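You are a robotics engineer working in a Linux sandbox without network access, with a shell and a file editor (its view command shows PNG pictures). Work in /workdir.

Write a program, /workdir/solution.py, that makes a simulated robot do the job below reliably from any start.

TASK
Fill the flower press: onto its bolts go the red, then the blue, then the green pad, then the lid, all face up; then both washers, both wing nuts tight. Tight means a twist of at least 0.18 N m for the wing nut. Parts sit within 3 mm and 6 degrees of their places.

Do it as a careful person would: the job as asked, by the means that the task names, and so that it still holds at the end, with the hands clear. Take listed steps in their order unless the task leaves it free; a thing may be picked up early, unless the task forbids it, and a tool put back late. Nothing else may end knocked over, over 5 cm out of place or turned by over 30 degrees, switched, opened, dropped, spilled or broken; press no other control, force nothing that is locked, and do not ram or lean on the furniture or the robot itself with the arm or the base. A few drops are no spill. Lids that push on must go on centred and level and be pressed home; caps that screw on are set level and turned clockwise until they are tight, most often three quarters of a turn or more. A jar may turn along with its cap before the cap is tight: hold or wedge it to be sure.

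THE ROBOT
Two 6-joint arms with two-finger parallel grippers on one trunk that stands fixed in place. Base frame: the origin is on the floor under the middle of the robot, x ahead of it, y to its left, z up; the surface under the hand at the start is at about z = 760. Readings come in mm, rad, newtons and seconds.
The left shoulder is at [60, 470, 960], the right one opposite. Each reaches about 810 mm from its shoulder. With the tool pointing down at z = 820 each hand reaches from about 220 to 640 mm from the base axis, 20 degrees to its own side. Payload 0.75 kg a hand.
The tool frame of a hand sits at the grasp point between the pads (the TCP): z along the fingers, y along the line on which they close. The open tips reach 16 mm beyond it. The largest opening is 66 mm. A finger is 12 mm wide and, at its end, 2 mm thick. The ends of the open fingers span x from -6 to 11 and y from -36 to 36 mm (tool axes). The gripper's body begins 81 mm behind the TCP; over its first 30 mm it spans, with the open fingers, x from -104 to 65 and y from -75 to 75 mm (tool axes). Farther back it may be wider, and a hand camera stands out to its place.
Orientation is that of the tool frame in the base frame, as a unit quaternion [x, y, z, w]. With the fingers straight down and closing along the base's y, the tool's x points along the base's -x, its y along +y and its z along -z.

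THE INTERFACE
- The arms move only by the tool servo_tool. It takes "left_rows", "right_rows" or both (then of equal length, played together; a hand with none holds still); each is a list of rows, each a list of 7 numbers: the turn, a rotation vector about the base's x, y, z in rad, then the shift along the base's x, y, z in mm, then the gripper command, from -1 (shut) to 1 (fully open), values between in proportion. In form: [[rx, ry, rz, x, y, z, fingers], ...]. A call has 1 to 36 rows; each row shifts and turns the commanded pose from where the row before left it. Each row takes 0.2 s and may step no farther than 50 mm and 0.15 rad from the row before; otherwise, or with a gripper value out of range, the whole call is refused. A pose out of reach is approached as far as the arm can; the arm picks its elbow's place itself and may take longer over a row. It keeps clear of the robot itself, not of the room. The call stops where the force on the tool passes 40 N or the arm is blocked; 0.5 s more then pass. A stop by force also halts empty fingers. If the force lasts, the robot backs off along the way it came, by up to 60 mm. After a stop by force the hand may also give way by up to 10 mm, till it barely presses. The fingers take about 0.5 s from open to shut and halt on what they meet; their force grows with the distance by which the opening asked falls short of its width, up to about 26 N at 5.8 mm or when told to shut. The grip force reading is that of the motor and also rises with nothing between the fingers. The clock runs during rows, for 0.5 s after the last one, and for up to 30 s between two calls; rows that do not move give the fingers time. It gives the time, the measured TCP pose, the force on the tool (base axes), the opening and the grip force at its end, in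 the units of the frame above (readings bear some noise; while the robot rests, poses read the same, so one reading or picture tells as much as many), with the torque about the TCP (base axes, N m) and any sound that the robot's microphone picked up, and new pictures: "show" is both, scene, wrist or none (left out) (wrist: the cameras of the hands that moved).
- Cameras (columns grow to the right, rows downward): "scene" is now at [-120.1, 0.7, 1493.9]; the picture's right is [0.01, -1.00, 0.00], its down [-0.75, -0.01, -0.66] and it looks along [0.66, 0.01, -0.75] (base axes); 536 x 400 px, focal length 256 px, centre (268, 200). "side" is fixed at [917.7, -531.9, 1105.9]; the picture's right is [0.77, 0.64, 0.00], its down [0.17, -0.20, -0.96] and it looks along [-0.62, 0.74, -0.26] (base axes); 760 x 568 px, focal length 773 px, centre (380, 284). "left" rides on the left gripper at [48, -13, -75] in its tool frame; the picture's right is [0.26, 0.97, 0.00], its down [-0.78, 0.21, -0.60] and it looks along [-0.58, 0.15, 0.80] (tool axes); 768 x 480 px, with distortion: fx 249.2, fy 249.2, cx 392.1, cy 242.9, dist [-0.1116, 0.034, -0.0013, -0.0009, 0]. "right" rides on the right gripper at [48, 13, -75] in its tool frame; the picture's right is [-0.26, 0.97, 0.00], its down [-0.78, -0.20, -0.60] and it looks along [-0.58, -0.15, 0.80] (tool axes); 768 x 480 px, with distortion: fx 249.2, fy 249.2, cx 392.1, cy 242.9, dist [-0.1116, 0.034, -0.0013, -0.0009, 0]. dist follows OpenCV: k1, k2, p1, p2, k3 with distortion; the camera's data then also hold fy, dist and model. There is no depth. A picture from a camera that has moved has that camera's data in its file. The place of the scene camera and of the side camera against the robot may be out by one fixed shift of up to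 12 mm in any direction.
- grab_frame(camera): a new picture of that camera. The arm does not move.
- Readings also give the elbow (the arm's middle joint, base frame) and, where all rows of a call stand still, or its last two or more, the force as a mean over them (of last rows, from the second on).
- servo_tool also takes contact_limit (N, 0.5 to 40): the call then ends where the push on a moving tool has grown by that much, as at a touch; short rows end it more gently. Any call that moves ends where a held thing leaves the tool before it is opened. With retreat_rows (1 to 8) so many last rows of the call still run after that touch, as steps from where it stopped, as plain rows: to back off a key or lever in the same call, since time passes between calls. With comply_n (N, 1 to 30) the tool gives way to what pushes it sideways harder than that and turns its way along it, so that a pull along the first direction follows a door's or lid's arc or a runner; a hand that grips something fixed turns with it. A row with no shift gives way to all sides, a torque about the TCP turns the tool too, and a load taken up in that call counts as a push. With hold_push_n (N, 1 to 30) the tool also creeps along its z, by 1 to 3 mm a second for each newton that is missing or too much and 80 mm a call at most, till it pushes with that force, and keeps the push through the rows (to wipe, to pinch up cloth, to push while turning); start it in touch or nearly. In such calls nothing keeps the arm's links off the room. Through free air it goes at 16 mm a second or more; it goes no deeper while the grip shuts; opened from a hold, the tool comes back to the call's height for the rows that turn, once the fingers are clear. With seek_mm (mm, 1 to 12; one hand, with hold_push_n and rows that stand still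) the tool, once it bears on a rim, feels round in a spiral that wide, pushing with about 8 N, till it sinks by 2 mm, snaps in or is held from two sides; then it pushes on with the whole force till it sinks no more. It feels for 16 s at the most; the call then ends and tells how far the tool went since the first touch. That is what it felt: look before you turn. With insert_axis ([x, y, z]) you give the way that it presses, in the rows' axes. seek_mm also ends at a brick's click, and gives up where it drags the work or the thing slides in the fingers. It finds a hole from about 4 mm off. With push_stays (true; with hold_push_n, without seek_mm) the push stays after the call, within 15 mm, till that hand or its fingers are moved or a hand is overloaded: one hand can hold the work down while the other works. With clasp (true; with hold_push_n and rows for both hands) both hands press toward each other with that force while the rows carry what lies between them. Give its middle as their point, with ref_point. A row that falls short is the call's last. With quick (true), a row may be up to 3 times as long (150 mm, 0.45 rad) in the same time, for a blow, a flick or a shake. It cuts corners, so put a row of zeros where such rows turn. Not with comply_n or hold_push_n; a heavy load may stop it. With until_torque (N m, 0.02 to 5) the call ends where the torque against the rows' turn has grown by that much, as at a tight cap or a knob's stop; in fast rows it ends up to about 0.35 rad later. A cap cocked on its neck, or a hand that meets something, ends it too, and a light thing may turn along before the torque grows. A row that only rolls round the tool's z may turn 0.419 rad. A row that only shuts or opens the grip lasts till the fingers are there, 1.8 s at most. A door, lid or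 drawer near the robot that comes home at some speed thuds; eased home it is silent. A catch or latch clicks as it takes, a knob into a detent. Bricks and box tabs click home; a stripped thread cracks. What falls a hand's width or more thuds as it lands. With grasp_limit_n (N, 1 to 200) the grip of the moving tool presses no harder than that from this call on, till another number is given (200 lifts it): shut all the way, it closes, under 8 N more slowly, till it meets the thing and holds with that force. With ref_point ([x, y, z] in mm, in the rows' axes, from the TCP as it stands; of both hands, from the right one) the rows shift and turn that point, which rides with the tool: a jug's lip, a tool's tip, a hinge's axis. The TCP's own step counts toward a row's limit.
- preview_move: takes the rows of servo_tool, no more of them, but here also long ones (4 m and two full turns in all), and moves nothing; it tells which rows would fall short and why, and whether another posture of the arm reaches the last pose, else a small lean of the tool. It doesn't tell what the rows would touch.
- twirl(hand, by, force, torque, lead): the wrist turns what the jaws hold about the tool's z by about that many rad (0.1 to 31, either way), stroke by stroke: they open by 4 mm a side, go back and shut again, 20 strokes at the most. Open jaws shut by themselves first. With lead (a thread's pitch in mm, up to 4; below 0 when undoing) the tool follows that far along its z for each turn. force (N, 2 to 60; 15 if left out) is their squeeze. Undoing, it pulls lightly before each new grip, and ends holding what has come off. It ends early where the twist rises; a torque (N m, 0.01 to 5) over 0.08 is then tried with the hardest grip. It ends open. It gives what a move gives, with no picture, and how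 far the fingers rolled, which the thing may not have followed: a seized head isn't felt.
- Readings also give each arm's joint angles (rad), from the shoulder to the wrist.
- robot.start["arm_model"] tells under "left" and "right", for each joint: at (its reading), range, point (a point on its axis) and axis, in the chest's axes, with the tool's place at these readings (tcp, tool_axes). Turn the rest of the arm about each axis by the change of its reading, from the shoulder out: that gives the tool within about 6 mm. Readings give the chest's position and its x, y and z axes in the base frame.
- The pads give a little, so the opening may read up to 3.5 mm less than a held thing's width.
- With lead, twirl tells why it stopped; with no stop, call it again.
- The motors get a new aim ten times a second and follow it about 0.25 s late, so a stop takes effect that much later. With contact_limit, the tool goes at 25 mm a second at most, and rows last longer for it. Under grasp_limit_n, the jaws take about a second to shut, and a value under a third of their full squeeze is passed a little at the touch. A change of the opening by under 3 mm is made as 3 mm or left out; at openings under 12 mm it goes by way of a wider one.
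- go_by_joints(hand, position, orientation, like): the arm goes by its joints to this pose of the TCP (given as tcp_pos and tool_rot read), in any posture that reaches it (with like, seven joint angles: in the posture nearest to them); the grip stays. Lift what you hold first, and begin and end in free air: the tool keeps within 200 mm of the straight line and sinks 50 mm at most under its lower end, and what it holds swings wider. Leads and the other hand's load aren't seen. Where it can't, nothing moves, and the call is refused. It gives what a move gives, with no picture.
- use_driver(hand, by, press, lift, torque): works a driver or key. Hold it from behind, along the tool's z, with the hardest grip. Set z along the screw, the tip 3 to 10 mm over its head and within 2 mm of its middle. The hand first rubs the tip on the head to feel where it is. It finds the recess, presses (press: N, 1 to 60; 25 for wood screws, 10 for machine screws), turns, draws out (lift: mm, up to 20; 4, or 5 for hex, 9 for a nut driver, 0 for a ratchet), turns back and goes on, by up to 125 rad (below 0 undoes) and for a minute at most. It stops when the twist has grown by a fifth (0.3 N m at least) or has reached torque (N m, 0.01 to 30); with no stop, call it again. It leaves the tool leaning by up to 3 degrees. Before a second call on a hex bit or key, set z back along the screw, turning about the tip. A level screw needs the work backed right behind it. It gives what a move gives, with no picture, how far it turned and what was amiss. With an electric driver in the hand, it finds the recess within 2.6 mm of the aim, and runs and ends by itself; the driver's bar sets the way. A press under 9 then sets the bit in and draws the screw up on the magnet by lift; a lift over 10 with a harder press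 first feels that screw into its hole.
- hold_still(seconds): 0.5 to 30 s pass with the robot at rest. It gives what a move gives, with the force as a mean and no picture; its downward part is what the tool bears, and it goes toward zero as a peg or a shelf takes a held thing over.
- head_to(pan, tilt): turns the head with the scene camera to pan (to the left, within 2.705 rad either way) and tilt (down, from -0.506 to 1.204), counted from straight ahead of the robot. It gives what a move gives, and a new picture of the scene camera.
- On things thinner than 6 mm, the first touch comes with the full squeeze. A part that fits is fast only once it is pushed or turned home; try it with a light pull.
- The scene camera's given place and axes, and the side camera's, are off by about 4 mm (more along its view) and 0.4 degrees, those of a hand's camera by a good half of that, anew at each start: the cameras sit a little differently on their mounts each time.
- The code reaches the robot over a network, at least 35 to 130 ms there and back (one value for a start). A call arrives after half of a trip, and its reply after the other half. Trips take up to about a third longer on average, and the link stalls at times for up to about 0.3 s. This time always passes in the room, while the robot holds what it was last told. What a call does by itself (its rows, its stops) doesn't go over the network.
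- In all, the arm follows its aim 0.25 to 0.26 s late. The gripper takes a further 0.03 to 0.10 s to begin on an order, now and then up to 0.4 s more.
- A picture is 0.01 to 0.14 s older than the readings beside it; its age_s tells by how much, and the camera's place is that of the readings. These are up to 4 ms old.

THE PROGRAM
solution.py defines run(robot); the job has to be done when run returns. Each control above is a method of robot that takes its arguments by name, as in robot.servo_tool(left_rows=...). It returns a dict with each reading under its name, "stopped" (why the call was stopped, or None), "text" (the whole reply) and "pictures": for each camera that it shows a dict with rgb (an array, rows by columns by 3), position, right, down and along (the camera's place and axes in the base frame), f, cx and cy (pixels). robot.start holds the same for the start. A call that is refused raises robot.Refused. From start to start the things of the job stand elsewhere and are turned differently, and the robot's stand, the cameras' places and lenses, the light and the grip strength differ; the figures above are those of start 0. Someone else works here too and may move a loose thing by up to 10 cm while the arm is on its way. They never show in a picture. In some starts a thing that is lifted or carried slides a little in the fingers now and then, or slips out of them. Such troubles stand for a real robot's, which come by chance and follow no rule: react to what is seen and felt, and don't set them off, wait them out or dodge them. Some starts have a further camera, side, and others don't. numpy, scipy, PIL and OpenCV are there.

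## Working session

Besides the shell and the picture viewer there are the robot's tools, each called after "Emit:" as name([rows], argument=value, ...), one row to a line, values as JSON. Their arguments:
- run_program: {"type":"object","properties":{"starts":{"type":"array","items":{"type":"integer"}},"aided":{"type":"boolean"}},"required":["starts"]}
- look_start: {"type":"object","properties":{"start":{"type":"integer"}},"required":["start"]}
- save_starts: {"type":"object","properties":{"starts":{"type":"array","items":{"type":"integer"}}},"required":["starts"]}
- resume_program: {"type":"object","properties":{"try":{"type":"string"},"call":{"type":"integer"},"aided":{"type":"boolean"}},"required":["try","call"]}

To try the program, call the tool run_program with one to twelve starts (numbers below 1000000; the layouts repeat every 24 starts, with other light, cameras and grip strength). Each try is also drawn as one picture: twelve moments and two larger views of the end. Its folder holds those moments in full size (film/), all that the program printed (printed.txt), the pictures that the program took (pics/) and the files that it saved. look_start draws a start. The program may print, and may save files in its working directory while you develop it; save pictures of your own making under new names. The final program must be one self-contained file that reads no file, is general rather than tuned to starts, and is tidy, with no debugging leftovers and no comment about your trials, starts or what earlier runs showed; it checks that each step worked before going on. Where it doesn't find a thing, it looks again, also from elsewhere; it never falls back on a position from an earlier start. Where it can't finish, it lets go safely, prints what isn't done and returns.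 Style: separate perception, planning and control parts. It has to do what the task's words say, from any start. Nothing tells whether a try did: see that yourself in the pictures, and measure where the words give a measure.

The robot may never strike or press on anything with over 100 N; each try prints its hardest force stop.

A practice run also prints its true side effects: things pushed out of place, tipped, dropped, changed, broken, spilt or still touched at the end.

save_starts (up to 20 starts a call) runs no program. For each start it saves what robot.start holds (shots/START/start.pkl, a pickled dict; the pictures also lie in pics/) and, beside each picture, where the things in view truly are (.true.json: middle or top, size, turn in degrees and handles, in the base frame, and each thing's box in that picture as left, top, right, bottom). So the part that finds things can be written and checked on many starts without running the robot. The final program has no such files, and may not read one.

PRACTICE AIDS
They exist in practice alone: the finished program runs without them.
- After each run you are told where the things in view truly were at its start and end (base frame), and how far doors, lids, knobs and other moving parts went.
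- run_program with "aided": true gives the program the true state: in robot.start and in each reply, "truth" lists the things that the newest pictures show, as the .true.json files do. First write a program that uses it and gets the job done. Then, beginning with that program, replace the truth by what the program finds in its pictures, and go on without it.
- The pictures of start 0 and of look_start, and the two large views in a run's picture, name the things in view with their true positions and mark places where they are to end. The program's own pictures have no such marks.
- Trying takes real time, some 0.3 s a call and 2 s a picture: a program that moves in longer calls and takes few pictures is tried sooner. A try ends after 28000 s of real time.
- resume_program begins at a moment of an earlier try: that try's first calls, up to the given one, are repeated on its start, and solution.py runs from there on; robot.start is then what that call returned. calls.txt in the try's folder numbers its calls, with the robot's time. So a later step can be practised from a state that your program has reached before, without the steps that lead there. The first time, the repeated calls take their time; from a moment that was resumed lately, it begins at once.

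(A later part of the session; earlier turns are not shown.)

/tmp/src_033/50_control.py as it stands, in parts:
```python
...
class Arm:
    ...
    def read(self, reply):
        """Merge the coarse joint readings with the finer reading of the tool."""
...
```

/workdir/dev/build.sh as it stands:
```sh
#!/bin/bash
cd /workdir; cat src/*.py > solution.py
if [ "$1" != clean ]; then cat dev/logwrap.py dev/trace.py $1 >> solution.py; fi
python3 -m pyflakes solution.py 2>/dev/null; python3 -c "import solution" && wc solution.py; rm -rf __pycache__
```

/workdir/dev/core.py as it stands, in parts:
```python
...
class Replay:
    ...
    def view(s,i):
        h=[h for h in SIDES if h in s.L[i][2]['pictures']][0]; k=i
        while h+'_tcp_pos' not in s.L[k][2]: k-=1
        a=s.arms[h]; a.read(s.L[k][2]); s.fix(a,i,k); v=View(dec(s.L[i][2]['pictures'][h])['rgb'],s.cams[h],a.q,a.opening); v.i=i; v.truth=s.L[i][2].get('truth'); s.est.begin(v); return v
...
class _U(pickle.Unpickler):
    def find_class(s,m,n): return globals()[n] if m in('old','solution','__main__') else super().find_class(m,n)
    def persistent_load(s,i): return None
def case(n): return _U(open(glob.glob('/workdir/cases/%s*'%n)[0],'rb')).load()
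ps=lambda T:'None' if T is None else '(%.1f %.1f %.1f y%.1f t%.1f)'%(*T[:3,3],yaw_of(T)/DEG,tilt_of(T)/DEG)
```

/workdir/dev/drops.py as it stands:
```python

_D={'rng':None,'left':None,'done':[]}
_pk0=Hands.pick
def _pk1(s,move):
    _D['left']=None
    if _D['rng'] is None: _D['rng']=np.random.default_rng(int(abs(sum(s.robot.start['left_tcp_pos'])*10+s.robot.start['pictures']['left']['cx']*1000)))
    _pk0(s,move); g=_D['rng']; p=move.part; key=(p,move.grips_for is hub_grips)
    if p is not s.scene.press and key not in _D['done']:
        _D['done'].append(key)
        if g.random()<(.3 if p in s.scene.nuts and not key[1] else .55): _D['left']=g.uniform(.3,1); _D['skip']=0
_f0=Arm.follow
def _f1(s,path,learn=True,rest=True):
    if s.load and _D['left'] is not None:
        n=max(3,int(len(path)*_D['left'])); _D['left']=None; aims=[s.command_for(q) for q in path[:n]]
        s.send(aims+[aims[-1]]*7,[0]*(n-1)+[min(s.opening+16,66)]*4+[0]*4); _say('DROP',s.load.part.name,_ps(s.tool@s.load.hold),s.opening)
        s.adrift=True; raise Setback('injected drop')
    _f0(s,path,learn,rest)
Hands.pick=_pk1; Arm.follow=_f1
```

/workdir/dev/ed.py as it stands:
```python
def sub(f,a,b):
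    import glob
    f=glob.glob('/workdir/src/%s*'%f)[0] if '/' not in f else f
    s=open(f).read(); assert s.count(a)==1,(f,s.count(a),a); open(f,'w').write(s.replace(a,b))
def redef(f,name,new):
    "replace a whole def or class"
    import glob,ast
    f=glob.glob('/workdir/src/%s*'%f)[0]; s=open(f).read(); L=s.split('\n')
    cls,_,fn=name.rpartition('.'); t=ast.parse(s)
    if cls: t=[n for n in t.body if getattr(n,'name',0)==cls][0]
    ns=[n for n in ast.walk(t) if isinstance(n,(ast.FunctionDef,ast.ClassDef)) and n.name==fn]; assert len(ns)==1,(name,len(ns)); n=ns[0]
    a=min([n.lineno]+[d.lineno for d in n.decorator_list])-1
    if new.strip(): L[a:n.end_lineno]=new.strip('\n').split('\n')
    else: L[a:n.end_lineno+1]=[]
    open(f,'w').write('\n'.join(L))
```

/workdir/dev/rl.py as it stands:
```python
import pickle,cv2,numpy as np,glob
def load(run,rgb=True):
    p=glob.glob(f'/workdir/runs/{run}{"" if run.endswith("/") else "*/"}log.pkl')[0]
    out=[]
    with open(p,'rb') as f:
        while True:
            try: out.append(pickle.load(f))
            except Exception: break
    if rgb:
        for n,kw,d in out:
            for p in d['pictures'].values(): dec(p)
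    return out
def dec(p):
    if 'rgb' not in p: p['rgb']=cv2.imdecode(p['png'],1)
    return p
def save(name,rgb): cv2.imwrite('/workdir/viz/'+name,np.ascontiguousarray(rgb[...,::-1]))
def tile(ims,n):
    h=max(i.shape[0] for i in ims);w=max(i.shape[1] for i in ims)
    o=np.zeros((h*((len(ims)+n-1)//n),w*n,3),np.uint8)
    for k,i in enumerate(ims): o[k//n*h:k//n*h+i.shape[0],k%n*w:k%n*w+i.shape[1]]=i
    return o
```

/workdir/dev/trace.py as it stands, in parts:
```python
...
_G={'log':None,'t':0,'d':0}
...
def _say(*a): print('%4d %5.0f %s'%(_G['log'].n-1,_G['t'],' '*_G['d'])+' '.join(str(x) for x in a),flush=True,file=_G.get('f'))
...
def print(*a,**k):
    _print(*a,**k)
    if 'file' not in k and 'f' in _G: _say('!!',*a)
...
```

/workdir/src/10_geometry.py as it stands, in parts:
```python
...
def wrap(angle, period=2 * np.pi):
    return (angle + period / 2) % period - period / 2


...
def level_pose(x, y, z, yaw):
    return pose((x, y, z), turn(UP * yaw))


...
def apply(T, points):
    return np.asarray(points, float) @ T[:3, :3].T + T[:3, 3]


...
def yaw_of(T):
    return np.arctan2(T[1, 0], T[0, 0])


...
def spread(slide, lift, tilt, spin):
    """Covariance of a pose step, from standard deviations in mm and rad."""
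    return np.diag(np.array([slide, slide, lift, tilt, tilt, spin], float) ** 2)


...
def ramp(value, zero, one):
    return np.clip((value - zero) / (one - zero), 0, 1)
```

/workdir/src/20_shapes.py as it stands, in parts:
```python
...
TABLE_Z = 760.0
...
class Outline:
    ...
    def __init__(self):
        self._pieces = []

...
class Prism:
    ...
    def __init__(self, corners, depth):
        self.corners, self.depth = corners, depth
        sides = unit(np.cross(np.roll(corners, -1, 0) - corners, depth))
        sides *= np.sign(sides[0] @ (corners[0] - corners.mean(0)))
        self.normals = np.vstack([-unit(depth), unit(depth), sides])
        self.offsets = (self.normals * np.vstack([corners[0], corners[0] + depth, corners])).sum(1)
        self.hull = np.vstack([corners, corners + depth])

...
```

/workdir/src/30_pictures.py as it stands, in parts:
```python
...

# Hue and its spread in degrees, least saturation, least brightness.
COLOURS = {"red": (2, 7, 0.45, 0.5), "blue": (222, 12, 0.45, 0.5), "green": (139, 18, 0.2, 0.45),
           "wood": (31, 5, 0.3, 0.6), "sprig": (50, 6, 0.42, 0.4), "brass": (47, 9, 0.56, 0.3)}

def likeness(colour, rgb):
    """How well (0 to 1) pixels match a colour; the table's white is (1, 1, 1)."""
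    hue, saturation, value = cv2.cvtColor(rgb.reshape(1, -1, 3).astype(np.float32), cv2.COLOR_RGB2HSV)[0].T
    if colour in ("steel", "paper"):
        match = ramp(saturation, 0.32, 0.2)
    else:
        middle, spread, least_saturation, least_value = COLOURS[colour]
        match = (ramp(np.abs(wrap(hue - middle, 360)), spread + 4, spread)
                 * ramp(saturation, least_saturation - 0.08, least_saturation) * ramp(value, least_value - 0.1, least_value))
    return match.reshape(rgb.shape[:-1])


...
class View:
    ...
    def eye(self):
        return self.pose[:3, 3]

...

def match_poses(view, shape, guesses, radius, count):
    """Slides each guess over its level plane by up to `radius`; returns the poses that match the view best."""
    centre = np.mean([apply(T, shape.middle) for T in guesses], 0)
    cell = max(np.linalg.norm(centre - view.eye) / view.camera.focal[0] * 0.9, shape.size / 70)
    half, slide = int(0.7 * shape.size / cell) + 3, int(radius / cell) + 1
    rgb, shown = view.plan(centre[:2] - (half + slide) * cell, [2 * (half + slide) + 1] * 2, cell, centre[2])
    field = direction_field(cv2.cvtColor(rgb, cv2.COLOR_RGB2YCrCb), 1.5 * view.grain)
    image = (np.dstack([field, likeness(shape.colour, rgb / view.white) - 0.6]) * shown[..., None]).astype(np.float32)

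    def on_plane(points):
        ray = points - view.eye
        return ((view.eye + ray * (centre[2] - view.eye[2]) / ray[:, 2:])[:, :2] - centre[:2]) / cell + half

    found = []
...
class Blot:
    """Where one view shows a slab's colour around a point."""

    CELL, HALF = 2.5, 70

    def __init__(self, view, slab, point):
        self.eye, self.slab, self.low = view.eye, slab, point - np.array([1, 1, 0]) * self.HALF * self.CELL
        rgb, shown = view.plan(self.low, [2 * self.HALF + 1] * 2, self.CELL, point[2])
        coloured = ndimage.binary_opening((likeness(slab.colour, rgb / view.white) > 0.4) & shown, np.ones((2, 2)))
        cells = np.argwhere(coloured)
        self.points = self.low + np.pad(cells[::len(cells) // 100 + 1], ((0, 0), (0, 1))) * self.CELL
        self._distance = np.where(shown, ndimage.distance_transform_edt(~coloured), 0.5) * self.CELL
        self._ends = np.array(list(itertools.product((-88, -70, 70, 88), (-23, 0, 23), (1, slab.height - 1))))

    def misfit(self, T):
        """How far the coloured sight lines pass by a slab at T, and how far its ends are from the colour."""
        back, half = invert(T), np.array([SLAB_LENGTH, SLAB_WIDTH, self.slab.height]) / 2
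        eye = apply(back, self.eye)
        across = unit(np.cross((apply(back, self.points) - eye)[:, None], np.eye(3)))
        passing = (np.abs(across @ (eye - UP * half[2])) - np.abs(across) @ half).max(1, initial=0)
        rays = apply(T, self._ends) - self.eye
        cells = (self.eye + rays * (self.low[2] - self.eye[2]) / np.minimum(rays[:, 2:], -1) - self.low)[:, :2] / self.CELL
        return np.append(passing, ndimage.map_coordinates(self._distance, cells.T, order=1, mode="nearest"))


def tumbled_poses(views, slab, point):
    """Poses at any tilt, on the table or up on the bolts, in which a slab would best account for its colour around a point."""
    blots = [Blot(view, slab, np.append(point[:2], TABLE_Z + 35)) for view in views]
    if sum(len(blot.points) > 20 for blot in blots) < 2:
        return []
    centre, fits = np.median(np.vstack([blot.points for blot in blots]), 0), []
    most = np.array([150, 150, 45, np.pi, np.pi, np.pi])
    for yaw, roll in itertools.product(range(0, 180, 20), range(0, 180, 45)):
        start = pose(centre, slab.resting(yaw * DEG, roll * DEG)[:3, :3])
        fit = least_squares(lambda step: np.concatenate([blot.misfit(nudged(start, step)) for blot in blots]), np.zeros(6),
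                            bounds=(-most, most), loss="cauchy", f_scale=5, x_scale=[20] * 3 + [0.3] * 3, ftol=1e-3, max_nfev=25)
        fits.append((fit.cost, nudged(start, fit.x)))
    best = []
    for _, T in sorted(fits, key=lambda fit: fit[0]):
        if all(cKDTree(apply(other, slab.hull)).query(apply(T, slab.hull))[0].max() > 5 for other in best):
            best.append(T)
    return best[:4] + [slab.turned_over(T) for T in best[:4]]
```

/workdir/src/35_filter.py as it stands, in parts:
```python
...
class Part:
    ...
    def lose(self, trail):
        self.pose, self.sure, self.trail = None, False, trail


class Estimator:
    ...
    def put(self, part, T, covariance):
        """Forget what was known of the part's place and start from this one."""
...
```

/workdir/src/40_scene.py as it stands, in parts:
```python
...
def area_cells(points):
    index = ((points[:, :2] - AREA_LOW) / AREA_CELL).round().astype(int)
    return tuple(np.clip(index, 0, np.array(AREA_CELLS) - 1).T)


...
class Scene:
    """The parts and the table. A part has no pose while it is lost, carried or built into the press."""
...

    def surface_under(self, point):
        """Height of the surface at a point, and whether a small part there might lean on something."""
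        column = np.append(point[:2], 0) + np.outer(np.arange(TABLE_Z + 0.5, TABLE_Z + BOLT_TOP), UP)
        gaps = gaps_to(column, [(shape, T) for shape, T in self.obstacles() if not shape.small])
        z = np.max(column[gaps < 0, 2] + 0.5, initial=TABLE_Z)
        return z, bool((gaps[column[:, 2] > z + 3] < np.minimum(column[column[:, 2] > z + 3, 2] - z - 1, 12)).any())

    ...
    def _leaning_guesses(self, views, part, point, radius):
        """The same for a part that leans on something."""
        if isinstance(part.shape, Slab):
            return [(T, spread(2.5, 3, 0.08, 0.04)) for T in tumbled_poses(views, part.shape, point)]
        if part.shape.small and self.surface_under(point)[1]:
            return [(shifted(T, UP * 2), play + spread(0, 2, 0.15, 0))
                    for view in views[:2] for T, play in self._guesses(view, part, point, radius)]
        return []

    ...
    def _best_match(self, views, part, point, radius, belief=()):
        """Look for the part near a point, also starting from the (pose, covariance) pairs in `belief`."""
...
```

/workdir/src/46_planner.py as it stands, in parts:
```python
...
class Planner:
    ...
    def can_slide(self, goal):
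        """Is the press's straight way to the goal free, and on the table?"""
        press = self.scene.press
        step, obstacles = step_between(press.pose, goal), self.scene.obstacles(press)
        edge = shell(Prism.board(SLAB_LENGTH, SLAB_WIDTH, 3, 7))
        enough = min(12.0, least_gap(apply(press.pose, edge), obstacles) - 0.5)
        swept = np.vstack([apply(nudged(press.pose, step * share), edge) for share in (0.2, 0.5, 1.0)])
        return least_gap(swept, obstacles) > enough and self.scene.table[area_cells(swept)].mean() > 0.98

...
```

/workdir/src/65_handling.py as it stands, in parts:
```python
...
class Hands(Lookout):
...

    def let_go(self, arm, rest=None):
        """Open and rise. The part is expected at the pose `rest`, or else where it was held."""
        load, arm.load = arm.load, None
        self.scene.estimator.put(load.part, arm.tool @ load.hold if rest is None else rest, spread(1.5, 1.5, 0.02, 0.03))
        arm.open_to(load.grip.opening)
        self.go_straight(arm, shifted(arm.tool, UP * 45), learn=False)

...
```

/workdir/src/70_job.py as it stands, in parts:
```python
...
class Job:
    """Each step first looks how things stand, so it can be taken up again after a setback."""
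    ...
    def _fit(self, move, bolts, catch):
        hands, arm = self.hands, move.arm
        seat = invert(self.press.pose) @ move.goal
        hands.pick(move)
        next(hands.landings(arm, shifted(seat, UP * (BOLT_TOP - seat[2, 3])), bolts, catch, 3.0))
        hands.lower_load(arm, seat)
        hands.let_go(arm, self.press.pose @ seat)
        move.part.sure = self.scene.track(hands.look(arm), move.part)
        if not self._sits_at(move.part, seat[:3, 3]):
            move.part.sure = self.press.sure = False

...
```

```bash
cd /workdir; export OMP_NUM_THREADS=1 OPENBLAS_NUM_THREADS=1; cat > /tmp/e1.py <<'E'
exec(open('/workdir/dev/ed.py').read())
sub('30','''# Hue and its spread in degrees, least saturation, least brightness.
COLOURS = {"red": (2, 7, 0.45, 0.5), "blue": (222, 12, 0.45, 0.5), "green": (139, 18, 0.2, 0.45),
           "wood": (31, 5, 0.3, 0.6), "sprig": (50, 6, 0.42, 0.4), "brass": (47, 9, 0.56, 0.3)}''',
'''# Hue and its spread in degrees; least saturation, brightness and product of the two.
COLOURS = {"red": (2, 7, 0.45, 0.5, 0), "blue": (222, 12, 0.45, 0.5, 0), "green": (139, 18, 0.2, 0.45, 0),
           "wood": (31, 5, 0.3, 0.42, 0.22), "sprig": (50, 6, 0.42, 0.4, 0), "brass": (47, 9, 0.56, 0.3, 0)}''')
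sub('30','''        middle, spread, least_saturation, least_value = COLOURS[colour]
        match = (ramp(np.abs(wrap(hue - middle, 360)), spread + 4, spread)
                 * ramp(saturation, least_saturation - 0.08, least_saturation) * ramp(value, least_value - 0.1, least_value))''',
'''        middle, width, least_saturation, least_value, least_chroma = COLOURS[colour]
        match = (ramp(np.abs(wrap(hue - middle, 360)), width + 4, width) * ramp(saturation - least_saturation, -0.08, 0)
                 * ramp(value - least_value, -0.1, 0) * ramp(saturation * value - least_chroma, -0.04, 0))''')
E
python3 /tmp/e1.py; cat > /tmp/c2.py <<'E'
exec(open('/workdir/dev/core.py').read())
for n in sys.argv[1:]:
    job,views,part,point,truth=case(n); s=job.scene; part.lose(point)
    if not part.shape.small and part is not s.press: print(n,[ps(T) for T in tumbled_poses(views,part.shape,point)[:4]])
    m=s._best_match(views,part,point,10+.4*part.shape.size); print('   ',n,'%.2f'%m.support,ps(m.pose))
E
python3 /tmp/c2.py 034_90_235 034_90_290 034_90_244 034_90_377 034_74_223 034_74_253 034_74_296 034_88_269; grep "_accept -> lid" runs/034_start74/trace.txt runs/034_start88/trace.txt
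```

```text
034_90_235 ['(410.6 15.5 787.6 y96.6 t108.0)', '(414.1 14.4 784.6 y95.9 t63.3)', '(415.0 15.6 780.7 y97.0 t63.6)', '(424.7 13.8 794.2 y96.0 t115.4)']
    034_90_235 0.82 (421.2 16.5 783.0 y96.6 t68.8)
034_90_290 ['(410.8 17.1 788.0 y95.9 t106.1)', '(413.6 18.8 792.4 y91.3 t47.5)', '(411.3 20.5 798.6 y89.0 t48.9)', '(410.6 18.3 799.4 y92.7 t47.4)']
    034_90_290 0.82 (422.0 16.5 783.1 y96.6 t68.8)
034_90_244 ['(402.4 22.1 839.9 y-71.0 t55.4)', '(397.2 25.7 839.8 y67.7 t58.8)', '(409.4 31.9 839.8 y74.1 t122.5)', '(406.4 11.5 839.6 y108.8 t53.0)']
    034_90_244 0.35 (426.9 47.8 793.6 y96.0 t168.6)
034_90_377 ['(338.0 -82.0 840.0 y73.1 t39.2)', '(328.7 -91.5 839.8 y68.5 t33.1)', '(334.0 -80.4 839.7 y69.4 t44.1)', '(338.9 -75.9 840.0 y73.2 t40.6)']
    034_90_377 0.82 (348.3 -72.3 774.0 y79.9 t0.6)
034_74_223 ['(498.6 -203.8 769.2 y94.5 t171.6)', '(493.8 -199.8 770.2 y93.2 t29.5)', '(485.9 -202.0 810.0 y101.2 t38.8)', '(486.0 -212.5 817.4 y-80.6 t138.5)']
    034_74_223 0.86 (496.5 -203.4 759.6 y94.4 t0.3)
034_74_253 ['(400.0 -54.8 840.0 y111.3 t53.4)', '(402.1 -52.8 840.0 y109.1 t54.1)', '(403.1 -55.2 840.0 y107.6 t54.3)', '(398.4 -27.3 840.0 y68.8 t51.4)']
    034_74_253 0.75 (416.5 -41.2 772.5 y90.4 t0.1)
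034_74_296 ['(489.1 69.2 811.9 y88.9 t170.5)', '(489.8 69.6 796.3 y88.7 t6.7)', '(488.7 68.6 797.2 y89.9 t3.0)', '(489.2 69.7 795.1 y88.9 t4.8)']
    034_74_296 0.75 (487.9 69.0 800.2 y89.5 t0.9)
034_88_269 ['(421.3 -2.9 768.6 y93.9 t26.4)', '(374.0 3.1 839.7 y36.4 t32.5)', '(375.3 -2.8 839.8 y45.5 t138.5)', '(365.5 0.9 838.7 y34.8 t147.6)']
    034_88_269 0.80 (421.9 -2.6 767.3 y93.6 t17.3)
runs/034_start74/trace.txt:  71   139  _accept -> lid True 0.87 (497.2 -207.5 759.7 y95.9 t0.4)
runs/034_start74/trace.txt: 223   456 _accept -> lid True 0.86 (496.5 -203.4 759.6 y94.4 t0.3)
runs/034_start74/trace.txt: 253   518 _accept -> lid True 0.75 (416.5 -41.2 772.5 y90.4 t0.1)
runs/034_start74/trace.txt: 296   602 _accept -> lid True 0.75 (487.9 69.0 800.3 y89.4 t0.5)
runs/034_start88/trace.txt:  71   144  _accept -> lid True 0.79 (349.0 -79.7 770.2 y91.0 t6.6)
runs/034_start88/trace.txt: 269   560 _accept -> lid True 0.80 (421.9 -2.6 767.3 y93.6 t17.3)
```

```bash
cd /workdir; export OMP_NUM_THREADS=1 OPENBLAS_NUM_THREADS=1; cat > /tmp/e1.py <<'E'
exec(open('/workdir/dev/ed.py').read())
sub('30','''    """Where one view shows a slab's colour around a point."""
''','''    """Where one view shows a slab's colour around a point. The floor beyond the table may have that colour too."""
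''')
sub('30','''    def __init__(self, view, slab, point):
''','''    def __init__(self, view, slab, point, on_table):
''')
sub('30','''        coloured = ndimage.binary_opening((likeness(slab.colour, rgb / view.white) > 0.4) & shown, np.ones((2, 2)))
        cells = np.argwhere(coloured)
        self.points = self.low + np.pad(cells[::len(cells) // 100 + 1], ((0, 0), (0, 1))) * self.CELL
''','''        points = self.low + np.dstack([*np.indices(shown.shape), 0 * shown]) * self.CELL
        shown[shown] = on_table(seen_at(self.eye, points[shown], TABLE_Z))
        coloured = ndimage.binary_opening((likeness(slab.colour, rgb / view.white) > 0.4) & shown, np.ones((2, 2)))
        self.points = points[coloured][::coloured.sum() // 100 + 1]
''')
sub('30','''        rays = apply(T, self._ends) - self.eye
        cells = (self.eye + rays * (self.low[2] - self.eye[2]) / np.minimum(rays[:, 2:], -1) - self.low)[:, :2] / self.CELL
''','''        cells = (seen_at(self.eye, apply(T, self._ends), self.low[2]) - self.low)[:, :2] / self.CELL
''')
sub('30','''def tumbled_poses(views, slab, point):''','''def tumbled_poses(views, slab, point, on_table):''')
sub('30','''np.append(point[:2], TABLE_Z + 35)) for view''','''np.append(point[:2], TABLE_Z + 35), on_table) for view''')
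sub('30','''        ray = points - view.eye
        return ((view.eye + ray * (centre[2] - view.eye[2]) / ray[:, 2:])[:, :2] - centre[:2]) / cell + half
''','''        return (seen_at(view.eye, points, centre[2]) - centre)[:, :2] / cell + half
''')
sub('30','''def match_poses(''','''def seen_at(eye, points, z):
    """Where the sight lines down through the points meet the level plane at the height z."""
    rays = points - eye
    return eye + rays * (z - eye[2]) / np.minimum(rays[:, 2:], -1)


def match_poses(''')
sub('40','tumbled_poses(views, part.shape, point)]','tumbled_poses(views, part.shape, point, self.on_table)]')
sub('40','''    def surface_under(self''','''    def on_table(self, points):
        return self.table[area_cells(points)]

    def surface_under(self''')
sub('46','self.scene.table[area_cells(swept)].mean()','self.scene.on_table(swept).mean()')
E
python3 /tmp/e1.py; sed -i 's/tumbled_poses(views,part.shape,point)\[:4\]/tumbled_poses(views,part.shape,point,s.on_table)[:2]/' /tmp/c2.py; python3 /tmp/c2.py 034_90_235 034_90_244 034_90_377 034_74_253 034_88_269 034_88_101 034_88_156 034_88_215 034_90_152 034_90_98 034_74_168; sed -n '/== put the lid/,/== find both/p' runs/034_start74/trace.txt | cut -c1-170 | sed -n 8,52p
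```

```text
034_90_235 ['(410.6 15.5 787.6 y96.6 t108.0)', '(414.1 14.4 784.6 y95.9 t63.3)']
    034_90_235 0.82 (421.2 16.5 783.0 y96.6 t68.8)
034_90_244 ['(411.3 15.2 786.6 y96.5 t108.0)', '(415.4 18.9 785.8 y93.2 t46.9)']
    034_90_244 0.82 (421.4 16.3 782.9 y96.5 t68.8)
034_90_377 ['(349.7 -71.9 784.9 y79.7 t174.1)', '(348.5 -71.8 773.0 y79.7 t5.9)']
    034_90_377 0.82 (348.3 -72.3 774.0 y79.9 t0.6)
034_74_253 ['(416.6 -41.7 783.2 y91.2 t178.1)', '(416.7 -41.3 771.2 y91.2 t1.9)']
    034_74_253 0.75 (416.5 -41.2 772.5 y90.4 t0.1)
034_88_269 ['(421.3 -2.9 768.6 y93.9 t26.4)', '(374.0 3.1 839.7 y36.4 t32.5)']
    034_88_269 0.80 (421.9 -2.6 767.3 y93.6 t17.3)
034_88_101 ['(312.2 4.0 784.5 y91.5 t14.9)', '(281.7 60.1 839.4 y-0.0 t138.2)']
    034_88_101 0.83 (311.8 5.0 781.4 y91.4 t20.3)
034_88_156 ['(403.9 187.3 781.6 y20.7 t176.9)', '(390.2 184.5 839.9 y-148.0 t131.6)']
    034_88_156 0.87 (403.7 186.1 770.6 y21.0 t4.5)
034_88_215 ['(380.0 130.4 785.5 y167.2 t8.4)', '(379.8 129.1 791.7 y167.9 t166.9)']
    034_88_215 0.83 (379.6 131.3 784.3 y167.5 t7.9)
034_90_152 ['(363.7 106.8 790.8 y-5.4 t178.5)', '(352.9 107.6 807.7 y175.5 t23.9)']
    034_90_152 0.84 (363.3 106.6 783.2 y174.0 t0.7)
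034_90_98 ['(380.4 70.8 795.3 y101.2 t175.8)', '(316.3 19.3 839.3 y20.8 t168.7)']
    034_90_98 0.83 (379.0 71.1 784.9 y100.9 t1.3)
034_74_168 ['(361.2 152.8 783.0 y60.1 t177.4)', '(357.8 159.6 794.6 y55.4 t17.9)']
    034_74_168 0.84 (361.4 152.6 773.0 y59.4 t0.7)
 210   435 !! Setback in 'put the lid on': injected drop
 212   439 inspect lid [ 486.52 -185.8   767.  ]
 213   440  reset_aim -> right False
 223   456 print_share -> wood 0.15
 223   456 print_share -> wood 0.14
 223   456 print_share -> wood 0.14
 223   456 _accept -> lid True 0.86 (496.5 -203.4 759.6 y94.4 t0.3)
 223   456 pick right lid (496.5 -203.4 759.6 y94.4 t0.3) slab_grips c1.6 lean 15/15 goal (416.1 -42.1 773.0 y-89.6 t0.0)
 228   470  _follow -> lid Slab 0.85 n95 d[-0.   -0.23  0.05  0.29 -0.09 -0.16]
 231   472  _follow -> lid Slab 0.85 n96 d[ 0.3   1.35  0.29 -0.34 -0.22  0.24]
 233   476  _lower_around -> miss [ 0.1   0.02  0.21  0.04  0.01 -0.14]
 234   478  shut_on -> True 49.0
 241   497 let_go (416.8 -41.8 778.8 y-89.8 t0.6)
 243   502 inspect lid [416.78 -41.94 798.  ]
 253   518 print_share -> wood 0.15
 253   518 print_share -> wood 0.15
 253   518 print_share -> wood 0.15
 253   518 _accept -> lid True 0.75 (416.5 -41.2 772.5 y90.4 t0.1)
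 253   518 pick left lid (416.5 -41.2 772.5 y90.4 t0.1) stacking_grips c0.9 lean 15/15 goal (490.1 66.1 800.6 y89.6 t0.2)
 258   538  _follow -> lid Slab 0.88 n108 d[ 0.48  0.06  0.42 -0.22  0.02  0.04]
 261   540  _follow -> lid Slab 0.85 n112 d[ 0.22 -0.01  0.09 -0.01  0.14  0.01]
 266   548  _lower_around -> miss [ 0.23  0.35 -0.58 -0.04  0.02 -0.22]
 267   550  shut_on -> True 49.0
 271   558 held_pose -> [ 0.2  -0.01 -0.3   0.33  0.11 -0.22] False
 271   558 _follow -> press Press 0.78 n60 d[-1.34  1.23  0.26  0.22  0.83  0.17]
 271   558 _follow -> press Bolt 0.67 n26 d[-0.02  0.32  0.05 -0.07 -0.06  0.01]
 271   558 _follow -> press Bolt 0.85 n11 d[ 0.18  0.06 -0.24  0.03  0.02  0.12]
 274   563 held_pose -> [ 0.17  0.1  -0.19  0.07  0.08 -0.16] False
 274   563 _follow -> press Press 0.68 n87 d[ 0.29  0.05 -0.71 -0.07  0.49 -0.  ]
 274   563 _follow -> press Bolt 0.64 n30 d[ 0.38  0.4  -0.03  0.08 -0.05 -0.12]
 274   563 _follow -> press Bolt 0.72 n19 d[ 0.22  0.39 -0.52  0.09  0.02  0.1 ]
 278   574 _touch_down -> landing [-0.24  0.42] miss [ 2.46 -2.51  9.73 -0.68 -0.8  -0.07] F[ 1.4 -0.2 -0.5]
 280   575 held_pose -> [ 0.22  0.05 -0.2   0.23 -0.05 -0.2 ] False
 280   575 depth_on -> 9.1
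 282   579 let_go (487.7 68.7 805.6 y89.6 t1.3)
 286   585 _follow -> lid Slab 0.84 n100 d[-1.88  2.87 -0.32 -0.3   0.1  -0.27]
 286   585 inspect lid [487.96  69.62 812.35]
 296   602 print_share -> wood 0.14
 296   602 print_share -> wood 0.14
 296   602 print_share -> wood 0.15
 296   602 _accept -> lid True 0.75 (487.9 69.0 800.3 y89.4 t0.5)
 296   602 inspect press [489.75  66.78 800.63]
 305   621 _accept -> press True 0.68 (489.3 68.5 759.8 y89.7 t0.4)
 305   621 == find both washers cpu 79
```

```bash
cd /workdir; export OMP_NUM_THREADS=1 OPENBLAS_NUM_THREADS=1; cat > /tmp/e1.py <<'E'
exec(open('/workdir/dev/ed.py').read())
sub('65','''    def let_go(self, arm, rest=None):
        """Open and rise. The part is expected at the pose `rest`, or else where it was held."""
        load, arm.load = arm.load, None
        self.scene.estimator.put(load.part, arm.tool @ load.hold if rest is None else rest, spread(1.5, 1.5, 0.02, 0.03))''','''    def let_go(self, arm, z=None):
        """Open and rise. The part is expected where it was held, or level below there at the height z."""
        load, arm.load = arm.load, None
        T = arm.tool @ load.hold
        self.scene.estimator.put(load.part, T if z is None else level_pose(*T[:2, 3], z, yaw_of(T)), spread(1.5, 1.5, 0.02, 0.03))''')
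sub('70','hands.let_go(arm, self.press.pose @ seat)','hands.let_go(arm, (self.press.pose @ seat)[2, 3])')
E
python3 /tmp/e1.py; cat >> dev/trace.py <<'E'
import pickle as _pickle
class _P(_pickle.Pickler):
    def persistent_id(s,o):
        if isinstance(o,type) and o.__module__==Job.__module__ and globals().get(o.__name__) is o: return o.__name__
        return 'x' if type(o).__name__ in('_Log','Playback','method','count') else None
_ji0=Job.__init__
def _ji1(s,r): _G['job']=s; _G['cases']=0; _ji0(s,r)
Job.__init__=_ji1
_id0=Scene.identify
def _id1(s,views,part,point):
    if 'f' in _G and _G['cases']<22 and _G['log'].n>75:
        _G['cases']+=1
        try: _P(open('case_%d_%s.pkl'%(_G['log'].n-1,part.name[:3]),'wb')).dump((_G['job'],views,part,point,None))
        except Exception as e: _say('pickle',repr(e))
    return _id0(s,views,part,point)
Scene.identify=_id1
E
python3 - <<'E'
s=open('/workdir/dev/core.py').read()
s=s.replace("def persistent_load(s,i): return None","def persistent_load(s,i): return globals().get(i) if i!='x' else None")
s=s.replace("glob.glob('/workdir/cases/%s*'%n)[0]","(glob.glob('/workdir/cases/%s_*'%n)+glob.glob('/workdir/runs/%s_start%s/case_%s_*'%tuple(n.split('_'))))[0]")
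open('/workdir/dev/core.py','w').write(s)
s=open('/workdir/dev/drops.py').read()
s=s.replace("(.3 if p in s.scene.nuts and not key[1] else .55)","(.4 if p in s.scene.nuts and not key[1] else .8 if p.shape.small else .3)").replace("g.uniform(.3,1)","g.uniform(.3 if p.shape.small else .6,1)")
open('/workdir/dev/drops.py','w').write(s)
E
python3 dev/dry.py 0 8 12 16 20 22; dev/build.sh dev/drops.py
```

```text
8 12s [223, 2411, 72] R:lis 2.8 l30/30 | L:wia 11.2 l-25/-25 t90>371,156 | L:wis 1.3 l-35/45 t10>377,159 | R:wiu 0.2 l0/0 t0>520,-207 | L:prp 1.5 l-30/-30 t0>485,-34 | R:prp 1.8 l-30/-30 t0>485,46 | L:prp 0.7 l38/38 t0>497,56
12 13s [194, 2085, 64] L:lis 4.9 l25/25 | L:wis 3.3 l-15/48 t27>470,252 | R:wis 2.6 l-25/46 t19>309,-157 | L:prp 1.5 l-20/-20 t0>439,10 | R:prp 1.8 l-30/-30 t0>439,90
16 12s [204, 2153, 67] L:res 1.7 l10/10 | L:wis 1.4 l-35/45 t10>475,250 | R:wis 4.4 l-10/53 t27>367,-169 | L:prp 1.4 l-20/-20 t0>429,14 | R:prp 1.8 l-30/-30 t0>441,34 | R:prp 0.8 l38/38 t0>465,74
20 15s [220, 2316, 72] L:lis 3.0 l30/30 | L:wia 7.4 l10/10 t90>519,187 | L:wis 1.3 l-35/45 t10>523,196 | R:wis 2.2 l-25/46 t19>452,-146 | L:prp 1.6 l-20/-20 t0>430,22 | R:prp 1.8 l-30/-30 t0>442,82 | R:prp 0.9 l38/38 t0>442,112
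22 14s [219, 2300, 72] R:lis 1.6 l10/10 | L:wis 4.9 l-10/53 t27>353,215 | R:wis 1.4 l-35/45 t10>463,-166 | L:prp 1.6 l-20/-20 t0>439,15 | R:prp 1.8 l-30/-30 t0>451,75 | R:prp 0.9 l38/38 t0>463,115
  2886  16754 144406 solution.py
```

Emit:
run_program(starts=[97,99,100,103,108,111,116,118], aided=true)

```text
start 97: the program ran to its end; ended at 1686 s after 867 calls; force stops 0; side effects: none; picture: runs/035_start97/film.png
truly, at the start (base frame, mm): flower press base middle [460.0, 101.0, 794.0], turned -90.0 degrees; poppy pad middle [293.0, -7.0, 777.0], turned -93.0 degrees; cornflower pad middle [383.0, 202.0, 777.0], turned -93.0 degrees; blotter pad middle [305.0, 207.0, 777.0], turned -93.0 degrees; flower press lid middle [370.0, -90.0, 777.0], turned -81.0 degrees; thick washer middle [479.0, 252.0, 763.0], turned -89.0 degrees; thick washer middle [453.0, -56.0, 763.0], turned -116.0 degrees; wing nut middle [488.0, 269.0, 766.0], turned 159.0 degrees; wing nut middle [465.0, -110.0, 766.0], turned -2.0 degrees; drying board middle [338.0, 98.0, 766.0], turned -93.0 degrees; sketch block middle [775.0, 190.0, 764.0], turned -95.0 degrees
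truly, at the end (base frame, mm): flower press base middle [460.0, 105.0, 794.0], turned -91.0 degrees; poppy pad middle [460.0, 105.0, 778.0], turned -91.0 degrees; cornflower pad middle [460.0, 104.0, 787.0], turned 89.0 degrees; blotter pad middle [460.0, 105.0, 796.0], turned 89.0 degrees; flower press lid middle [459.0, 104.0, 807.0], turned -91.0 degrees; thick washer middle [461.0, 178.0, 816.0], turned -166.0 degrees; thick washer middle [459.0, 31.0, 816.0], turned 111.0 degrees; wing nut middle [461.0, 179.0, 829.0], turned -53.0 degrees; wing nut middle [458.0, 31.0, 829.0], turned -165.0 degrees; round brush middle [564.0, -475.0, 775.0], turned 90.0 degrees; drying board middle [340.0, 98.0, 766.0], turned -93.0 degrees
truly, parts that move: sketchbook cover turns from 0 (shut) to 180 (open) degrees: 180 at the start, 180 to 180 on the way, 180 at the end; painted page turns from 0 (shut) to 180 (open) degrees: -0 at the start, -0 to -0 on the way, -0 at the end
Setback in 'put the right washer on': injected drop
Setback in 'tighten the right wing nut': injected drop
The press is filled and both wing nuts are tight.

start 99: the program ran to its end; ended at 2879 s after 1455 calls; force stops 0; side effects: none; picture: runs/035_start99/film.png
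truly, at the start (base frame, mm): flower press base middle [442.0, 112.0, 794.0], turned -90.0 degrees; poppy pad middle [285.0, 7.0, 777.0], turned -91.0 degrees; cornflower pad middle [368.0, 219.0, 777.0], turned -91.0 degrees; blotter pad middle [290.0, 221.0, 777.0], turned -91.0 degrees; flower press lid middle [440.0, -62.0, 776.0], turned -180.0 degrees; thick washer middle [432.0, -25.0, 763.0], turned -101.0 degrees; wing nut middle [520.0, 60.0, 766.0], turned 85.0 degrees; wing nut middle [444.0, -130.0, 766.0], turned -64.0 degrees; drying board middle [327.0, 113.0, 766.0], turned -91.0 degrees
truly, at the end (base frame, mm): flower press base middle [444.0, 116.0, 794.0], turned -89.0 degrees; poppy pad middle [443.0, 116.0, 778.0], turned -89.0 degrees; cornflower pad middle [443.0, 116.0, 787.0], turned 91.0 degrees; blotter pad middle [443.0, 117.0, 796.0], turned 91.0 degrees; flower press lid middle [443.0, 117.0, 807.0], turned -89.0 degrees; thick washer middle [442.0, 190.0, 816.0], turned -69.0 degrees; wing nut middle [443.0, 190.0, 829.0], turned 131.0 degrees; wing nut middle [445.0, 42.0, 829.0], turned -113.0 degrees; round brush middle [564.0, -475.0, 775.0], turned 90.0 degrees; drying board middle [327.0, 116.0, 766.0], turned -91.0 degrees
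truly, parts that move: sketchbook cover turns from 0 (shut) to 180 (open) degrees: 180 at the start, 180 to 180 on the way, 180 at the end; painted page turns from 0 (shut) to 180 (open) degrees: -0 at the start, -0 to -0 on the way, -0 at the end
Setback in 'put the lid on': stopped in row 6 (right hand): the held thing left the tool; the commanded pose is now the measured one
Setback in 'put the left washer on': injected drop
Setback in 'put the right washer on': the washer is no longer where it was
Setback in 'put the right washer on': injected drop
Setback in 'stand the wing nuts up': injected drop
Setback in 'tighten the right wing nut': injected drop
Setback in 'tighten the left wing nut': injected drop
Setback in 'tighten the left wing nut': stopped in row 20 (left hand): the held thing left the tool; the commanded pose is now the measured one
The press is filled and both wing nuts are tight.

start 100: the program ran to its end; ended at 2043 s after 1068 calls; force stops 0; side effects: none; picture: runs/035_start100/film.png
truly, at the start (base frame, mm): flower press base middle [471.0, 91.0, 794.0], turned -79.0 degrees; poppy pad middle [286.0, -11.0, 777.0], turned -88.0 degrees; cornflower pad middle [358.0, 205.0, 777.0], turned -88.0 degrees; blotter pad middle [280.0, 203.0, 777.0], turned -88.0 degrees; flower press lid middle [364.0, -9.0, 779.0], turned -88.0 degrees; thick washer middle [445.0, 247.0, 763.0], turned -139.0 degrees; thick washer middle [452.0, -32.0, 763.0], turned -74.0 degrees; wing nut middle [559.0, 172.0, 766.0], turned -142.0 degrees; wing nut middle [462.0, -87.0, 766.0], turned -73.0 degrees; drying board middle [322.0, 97.0, 766.0], turned -88.0 degrees; sketchbook cover middle [699.0, -240.0, 762.0], turned to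 180.0 degrees (shut 0.0, open 180.0)
truly, at the end (base frame, mm): flower press base middle [470.0, 91.0, 794.0], turned -79.0 degrees; poppy pad middle [470.0, 91.0, 778.0], turned 101.0 degrees; cornflower pad middle [470.0, 90.0, 787.0], turned 101.0 degrees; blotter pad middle [470.0, 91.0, 796.0], turned 101.0 degrees; flower press lid middle [469.0, 91.0, 807.0], turned -79.0 degrees; thick washer middle [455.0, 164.0, 816.0], turned -132.0 degrees; thick washer middle [483.0, 19.0, 816.0], turned -130.0 degrees; wing nut middle [456.0, 164.0, 829.0], turned 130.0 degrees; wing nut middle [483.0, 19.0, 829.0], turned 52.0 degrees; round brush middle [564.0, -475.0, 775.0], turned 90.0 degrees; drying board middle [322.0, 97.0, 766.0], turned -88.0 degrees
truly, parts that move: sketchbook cover turns from 0 (shut) to 180 (open) degrees: 180 at the start, 180 to 180 on the way, 180 at the end; painted page turns from 0 (shut) to 180 (open) degrees: -0 at the start, -0 to -0 on the way, -0 at the end
Setback in 'put the red pad on': stopped in row 8 (left hand): the held thing left the tool; the commanded pose is now the measured one
Setback in 'put the right washer on': injected drop
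Setback in 'stand the wing nuts up': injected drop
Setback in 'tighten the right wing nut': injected drop
Setback in 'tighten the left wing nut': injected drop
The press is filled and both wing nuts are tight.

start 103: the program ran to its end; ended at 2284 s after 1157 calls; force stops 0; side effects: none; picture: runs/035_start103/film.png
truly, at the start (base frame, mm): flower press base middle [518.0, 42.0, 794.0], turned -75.0 degrees; poppy pad middle [338.0, -45.0, 777.0], turned -90.0 degrees; cornflower pad middle [416.0, 169.0, 777.0], turned -90.0 degrees; blotter pad middle [338.0, 169.0, 777.0], turned -90.0 degrees; flower press lid middle [416.0, -45.0, 779.0], turned -90.0 degrees; thick washer middle [488.0, 189.0, 763.0], turned 77.0 degrees; thick washer middle [516.0, -155.0, 763.0], turned -161.0 degrees; wing nut middle [624.0, 199.0, 766.0], turned 67.0 degrees; wing nut middle [408.0, -205.0, 766.0], turned 172.0 degrees; drying board middle [377.0, 62.0, 766.0], turned -90.0 degrees
truly, at the end (base frame, mm): flower press base middle [519.0, 39.0, 794.0], turned -76.0 degrees; poppy pad middle [519.0, 38.0, 778.0], turned -76.0 degrees; cornflower pad middle [520.0, 39.0, 787.0], turned -76.0 degrees; blotter pad middle [520.0, 39.0, 796.0], turned 104.0 degrees; flower press lid middle [519.0, 39.0, 807.0], turned -76.0 degrees; thick washer middle [501.0, 111.0, 816.0], turned 101.0 degrees; thick washer middle [537.0, -32.0, 816.0], turned -135.0 degrees; wing nut middle [501.0, 111.0, 829.0], turned -39.0 degrees; wing nut middle [537.0, -33.0, 829.0], turned -118.0 degrees; round brush middle [614.0, -525.0, 775.0], turned 90.0 degrees
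truly, parts that move: sketchbook cover turns from 0 (shut) to 180 (open) degrees: 180 at the start, 180 to 180 on the way, 180 at the end; painted page turns from 0 (shut) to 180 (open) degrees: -0 at the start, -0 to -0 on the way, -0 at the end
Setback in 'put the red pad on': injected drop
Setback in 'put the blue pad on': injected drop
Setback in 'put the left washer on': injected drop
Setback in 'put the right washer on': injected drop
Setback in 'stand the wing nuts up': injected drop
Setback in 'tighten the right wing nut': injected drop
Setback in 'tighten the left wing nut': injected drop
Setback in 'slide the press back to its place': the press is no longer where it was
The press is filled and both wing nuts are tight.

start 108: the program ran to its end; ended at 1895 s after 992 calls; force stops 0; side effects: none; picture: runs/035_start108/film.png
truly, at the start (base frame, mm): flower press base middle [439.0, 100.0, 794.0], turned -92.0 degrees; poppy pad middle [284.0, -4.0, 777.0], turned -89.0 degrees; cornflower pad middle [358.0, 212.0, 777.0], turned -89.0 degrees; blotter pad middle [280.0, 210.0, 777.0], turned -89.0 degrees; flower press lid middle [452.0, -35.0, 774.0], turned 177.0 degrees; thick washer middle [466.0, 219.0, 763.0], turned -97.0 degrees; thick washer middle [461.0, -167.0, 763.0], turned 112.0 degrees; wing nut middle [525.0, 200.0, 766.0], turned -44.0 degrees; wing nut middle [308.0, -144.0, 766.0], turned -13.0 degrees; drying board middle [321.0, 104.0, 766.0], turned -89.0 degrees; sketchbook cover middle [699.0, -240.0, 762.0], turned to 180.0 degrees (shut 0.0, open 180.0)
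truly, at the end (base frame, mm): flower press base middle [440.0, 96.0, 794.0], turned -92.0 degrees; poppy pad middle [440.0, 96.0, 778.0], turned -92.0 degrees; cornflower pad middle [440.0, 96.0, 787.0], turned 88.0 degrees; blotter pad middle [440.0, 97.0, 796.0], turned 88.0 degrees; flower press lid middle [441.0, 96.0, 807.0], turned 88.0 degrees; thick washer middle [443.0, 170.0, 816.0], turned -37.0 degrees; thick washer middle [438.0, 23.0, 816.0], turned 171.0 degrees; wing nut middle [444.0, 170.0, 829.0], turned -52.0 degrees; wing nut middle [437.0, 22.0, 829.0], turned 62.0 degrees; round brush middle [564.0, -475.0, 775.0], turned 90.0 degrees; drying board middle [321.0, 104.0, 766.0], turned -89.0 degrees
truly, parts that move: sketchbook cover turns from 0 (shut) to 180 (open) degrees: 180 at the start, 180 to 180 on the way, 180 at the end; painted page turns from 0 (shut) to 180 (open) degrees: -0 at the start, -0 to -0 on the way, -0 at the end
Setback in 'put the right washer on': injected drop
Setback in 'stand the wing nuts up': stopped in row 3 (left hand): the held thing left the tool; the commanded pose is now the measured one
Setback in 'tighten the right wing nut': injected drop
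Setback in 'tighten the left wing nut': injected drop
The press is filled and both wing nuts are tight.

start 111: the program ran to its end; ended at 2198 s after 1048 calls; force stops 0; side effects: none; picture: runs/035_start111/film.png
truly, at the start (base frame, mm): flower press base middle [519.0, 52.0, 794.0], turned -96.0 degrees; poppy pad middle [338.0, -45.0, 777.0], turned -90.0 degrees; cornflower pad middle [416.0, 169.0, 777.0], turned -90.0 degrees; blotter pad middle [338.0, 169.0, 777.0], turned -90.0 degrees; flower press lid middle [487.0, -199.0, 766.0], turned -3.0 degrees; thick washer middle [510.0, 191.0, 763.0], turned 158.0 degrees; thick washer middle [385.0, -183.0, 763.0], turned -133.0 degrees; wing nut middle [662.0, 231.0, 766.0], turned -170.0 degrees; wing nut middle [504.0, -140.0, 766.0], turned 6.0 degrees; drying board middle [377.0, 62.0, 766.0], turned -90.0 degrees
truly, at the end (base frame, mm): flower press base middle [519.0, 53.0, 794.0], turned -97.0 degrees; poppy pad middle [518.0, 53.0, 778.0], turned -97.0 degrees; cornflower pad middle [519.0, 52.0, 787.0], turned 83.0 degrees; blotter pad middle [518.0, 52.0, 796.0], turned 83.0 degrees; flower press lid middle [519.0, 52.0, 807.0], turned 83.0 degrees; thick washer middle [527.0, 126.0, 816.0], turned -148.0 degrees; thick washer middle [510.0, -20.0, 816.0], turned -72.0 degrees; wing nut middle [527.0, 126.0, 829.0], turned 93.0 degrees; wing nut middle [510.0, -20.0, 829.0], turned -121.0 degrees; round brush middle [614.0, -525.0, 775.0], turned 90.0 degrees; drying board middle [376.0, 65.0, 766.0], turned -90.0 degrees
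truly, parts that move: sketchbook cover turns from 0 (shut) to 180 (open) degrees: 180 at the start, 180 to 180 on the way, 180 at the end; painted page turns from 0 (shut) to 180 (open) degrees: -0 at the start, -0 to -0 on the way, -0 at the end; top art cabinet drawer slides from 0 (shut) to 415 (open) mm: 0 at the start, 0 to 0 on the way, 0 at the end
Setback in 'put the left washer on': injected drop
Setback in 'put the right washer on': injected drop
Setback in 'stand the wing nuts up': injected drop
Setback in 'tighten the left wing nut': injected drop
Setback in 'tighten the left wing nut': no hand can get at the wing nut
Setback in 'tighten the left wing nut': no hand can get at the wing nut
Setback in 'tighten the left wing nut': no hand can get at the wing nut
The press is filled and both wing nuts are tight.

start 116: the program ran to its end; ended at 1968 s after 990 calls; force stops 0; side effects: none; picture: runs/035_start116/film.png
truly, at the start (base frame, mm): flower press base middle [442.0, 112.0, 794.0], turned -90.0 degrees; poppy pad middle [280.0, -31.0, 777.0], turned -92.0 degrees; cornflower pad middle [364.0, 181.0, 777.0], turned -92.0 degrees; blotter pad middle [286.0, 183.0, 777.0], turned -92.0 degrees; flower press lid middle [386.0, -134.0, 775.0], turned 89.0 degrees; thick washer middle [431.0, 241.0, 763.0], turned 8.0 degrees; thick washer middle [443.0, -154.0, 763.0], turned -137.0 degrees; wing nut middle [544.0, 128.0, 766.0], turned 124.0 degrees; wing nut middle [452.0, -77.0, 766.0], turned 53.0 degrees; drying board middle [322.0, 75.0, 766.0], turned -92.0 degrees; sketchbook cover middle [699.0, -240.0, 762.0], turned to 180.0 degrees (shut 0.0, open 180.0)
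truly, at the end (base frame, mm): flower press base middle [444.0, 115.0, 794.0], turned -90.0 degrees; poppy pad middle [443.0, 115.0, 778.0], turned -90.0 degrees; cornflower pad middle [443.0, 115.0, 787.0], turned 90.0 degrees; blotter pad middle [443.0, 116.0, 796.0], turned -90.0 degrees; flower press lid middle [443.0, 116.0, 807.0], turned -90.0 degrees; thick washer middle [445.0, 189.0, 816.0], turned 35.0 degrees; thick washer middle [443.0, 42.0, 816.0], turned 66.0 degrees; wing nut middle [444.0, 189.0, 829.0], turned -28.0 degrees; wing nut middle [443.0, 41.0, 829.0], turned -9.0 degrees; round brush middle [564.0, -475.0, 775.0], turned 90.0 degrees; drying board middle [324.0, 75.0, 766.0], turned -91.0 degrees
truly, parts that move: sketchbook cover turns from 0 (shut) to 180 (open) degrees: 180 at the start, 180 to 180 on the way, 180 at the end; painted page turns from 0 (shut) to 180 (open) degrees: -0 at the start, -0 to -0 on the way, -0 at the end
Setback in 'put the green pad on': injected drop
Setback in 'put the left washer on': injected drop
Setback in 'put the right washer on': injected drop
Setback in 'stand the wing nuts up': the wing nut is no longer where it was
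Setback in 'tighten the right wing nut': injected drop
The press is filled and both wing nuts are tight.

start 118: the program ran to its end; ended at 2448 s after 1273 calls; force stops 0; side effects: none; picture: runs/035_start118/film.png
truly, at the start (base frame, mm): flower press base middle [463.0, 115.0, 794.0], turned -91.0 degrees; poppy pad middle [288.0, 5.0, 777.0], turned -90.0 degrees; cornflower pad middle [366.0, 219.0, 777.0], turned -90.0 degrees; blotter pad middle [288.0, 219.0, 777.0], turned -90.0 degrees; flower press lid middle [407.0, -182.0, 766.0], turned 159.0 degrees; thick washer middle [468.0, 246.0, 763.0], turned -94.0 degrees; thick washer middle [424.0, -3.0, 763.0], turned -82.0 degrees; wing nut middle [579.0, 265.0, 766.0], turned 13.0 degrees; wing nut middle [462.0, -60.0, 766.0], turned -89.0 degrees; drying board middle [327.0, 112.0, 766.0], turned -90.0 degrees
truly, at the end (base frame, mm): flower press base middle [461.0, 115.0, 794.0], turned -93.0 degrees; poppy pad middle [461.0, 115.0, 778.0], turned -93.0 degrees; cornflower pad middle [460.0, 115.0, 787.0], turned 87.0 degrees; blotter pad middle [460.0, 114.0, 796.0], turned -93.0 degrees; flower press lid middle [461.0, 114.0, 807.0], turned 87.0 degrees; thick washer middle [464.0, 188.0, 816.0], turned 171.0 degrees; thick washer middle [457.0, 41.0, 816.0], turned -162.0 degrees; wing nut middle [464.0, 188.0, 829.0], turned -86.0 degrees; wing nut middle [457.0, 41.0, 829.0], turned -140.0 degrees; drying board middle [325.0, 118.0, 766.0], turned -90.0 degrees; round brush middle [564.0, -475.0, 775.0], turned 90.0 degrees
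truly, parts that move: sketchbook cover turns from 0 (shut) to 180 (open) degrees: 180 at the start, 180 to 180 on the way, 180 at the end; painted page turns from 0 (shut) to 180 (open) degrees: -0 at the start, -0 to -0 on the way, -0 at the end; craft dryer switch slides from 0 (shut) to 12 (open) mm: 0 at the start, 0 to 0 on the way, 0 at the end
Setback in 'put the blue pad on': injected drop
Setback in 'put the green pad on': injected drop
Setback in 'put the lid on': injected drop
Setback in 'put the left washer on': injected drop
Setback in 'put the right washer on': injected drop
Setback in 'stand the wing nuts up': injected drop
Setback in 'stand the wing nuts up': injected drop
Setback in 'stand the wing nuts up': the fingers missed the wing nut
Setback in 'stand the wing nuts up': the right hand is held up
Setback in 'stand the wing nuts up': the right hand is held up
Setback in 'tighten the right wing nut': injected drop
The press is filled and both wing nuts are tight.
```

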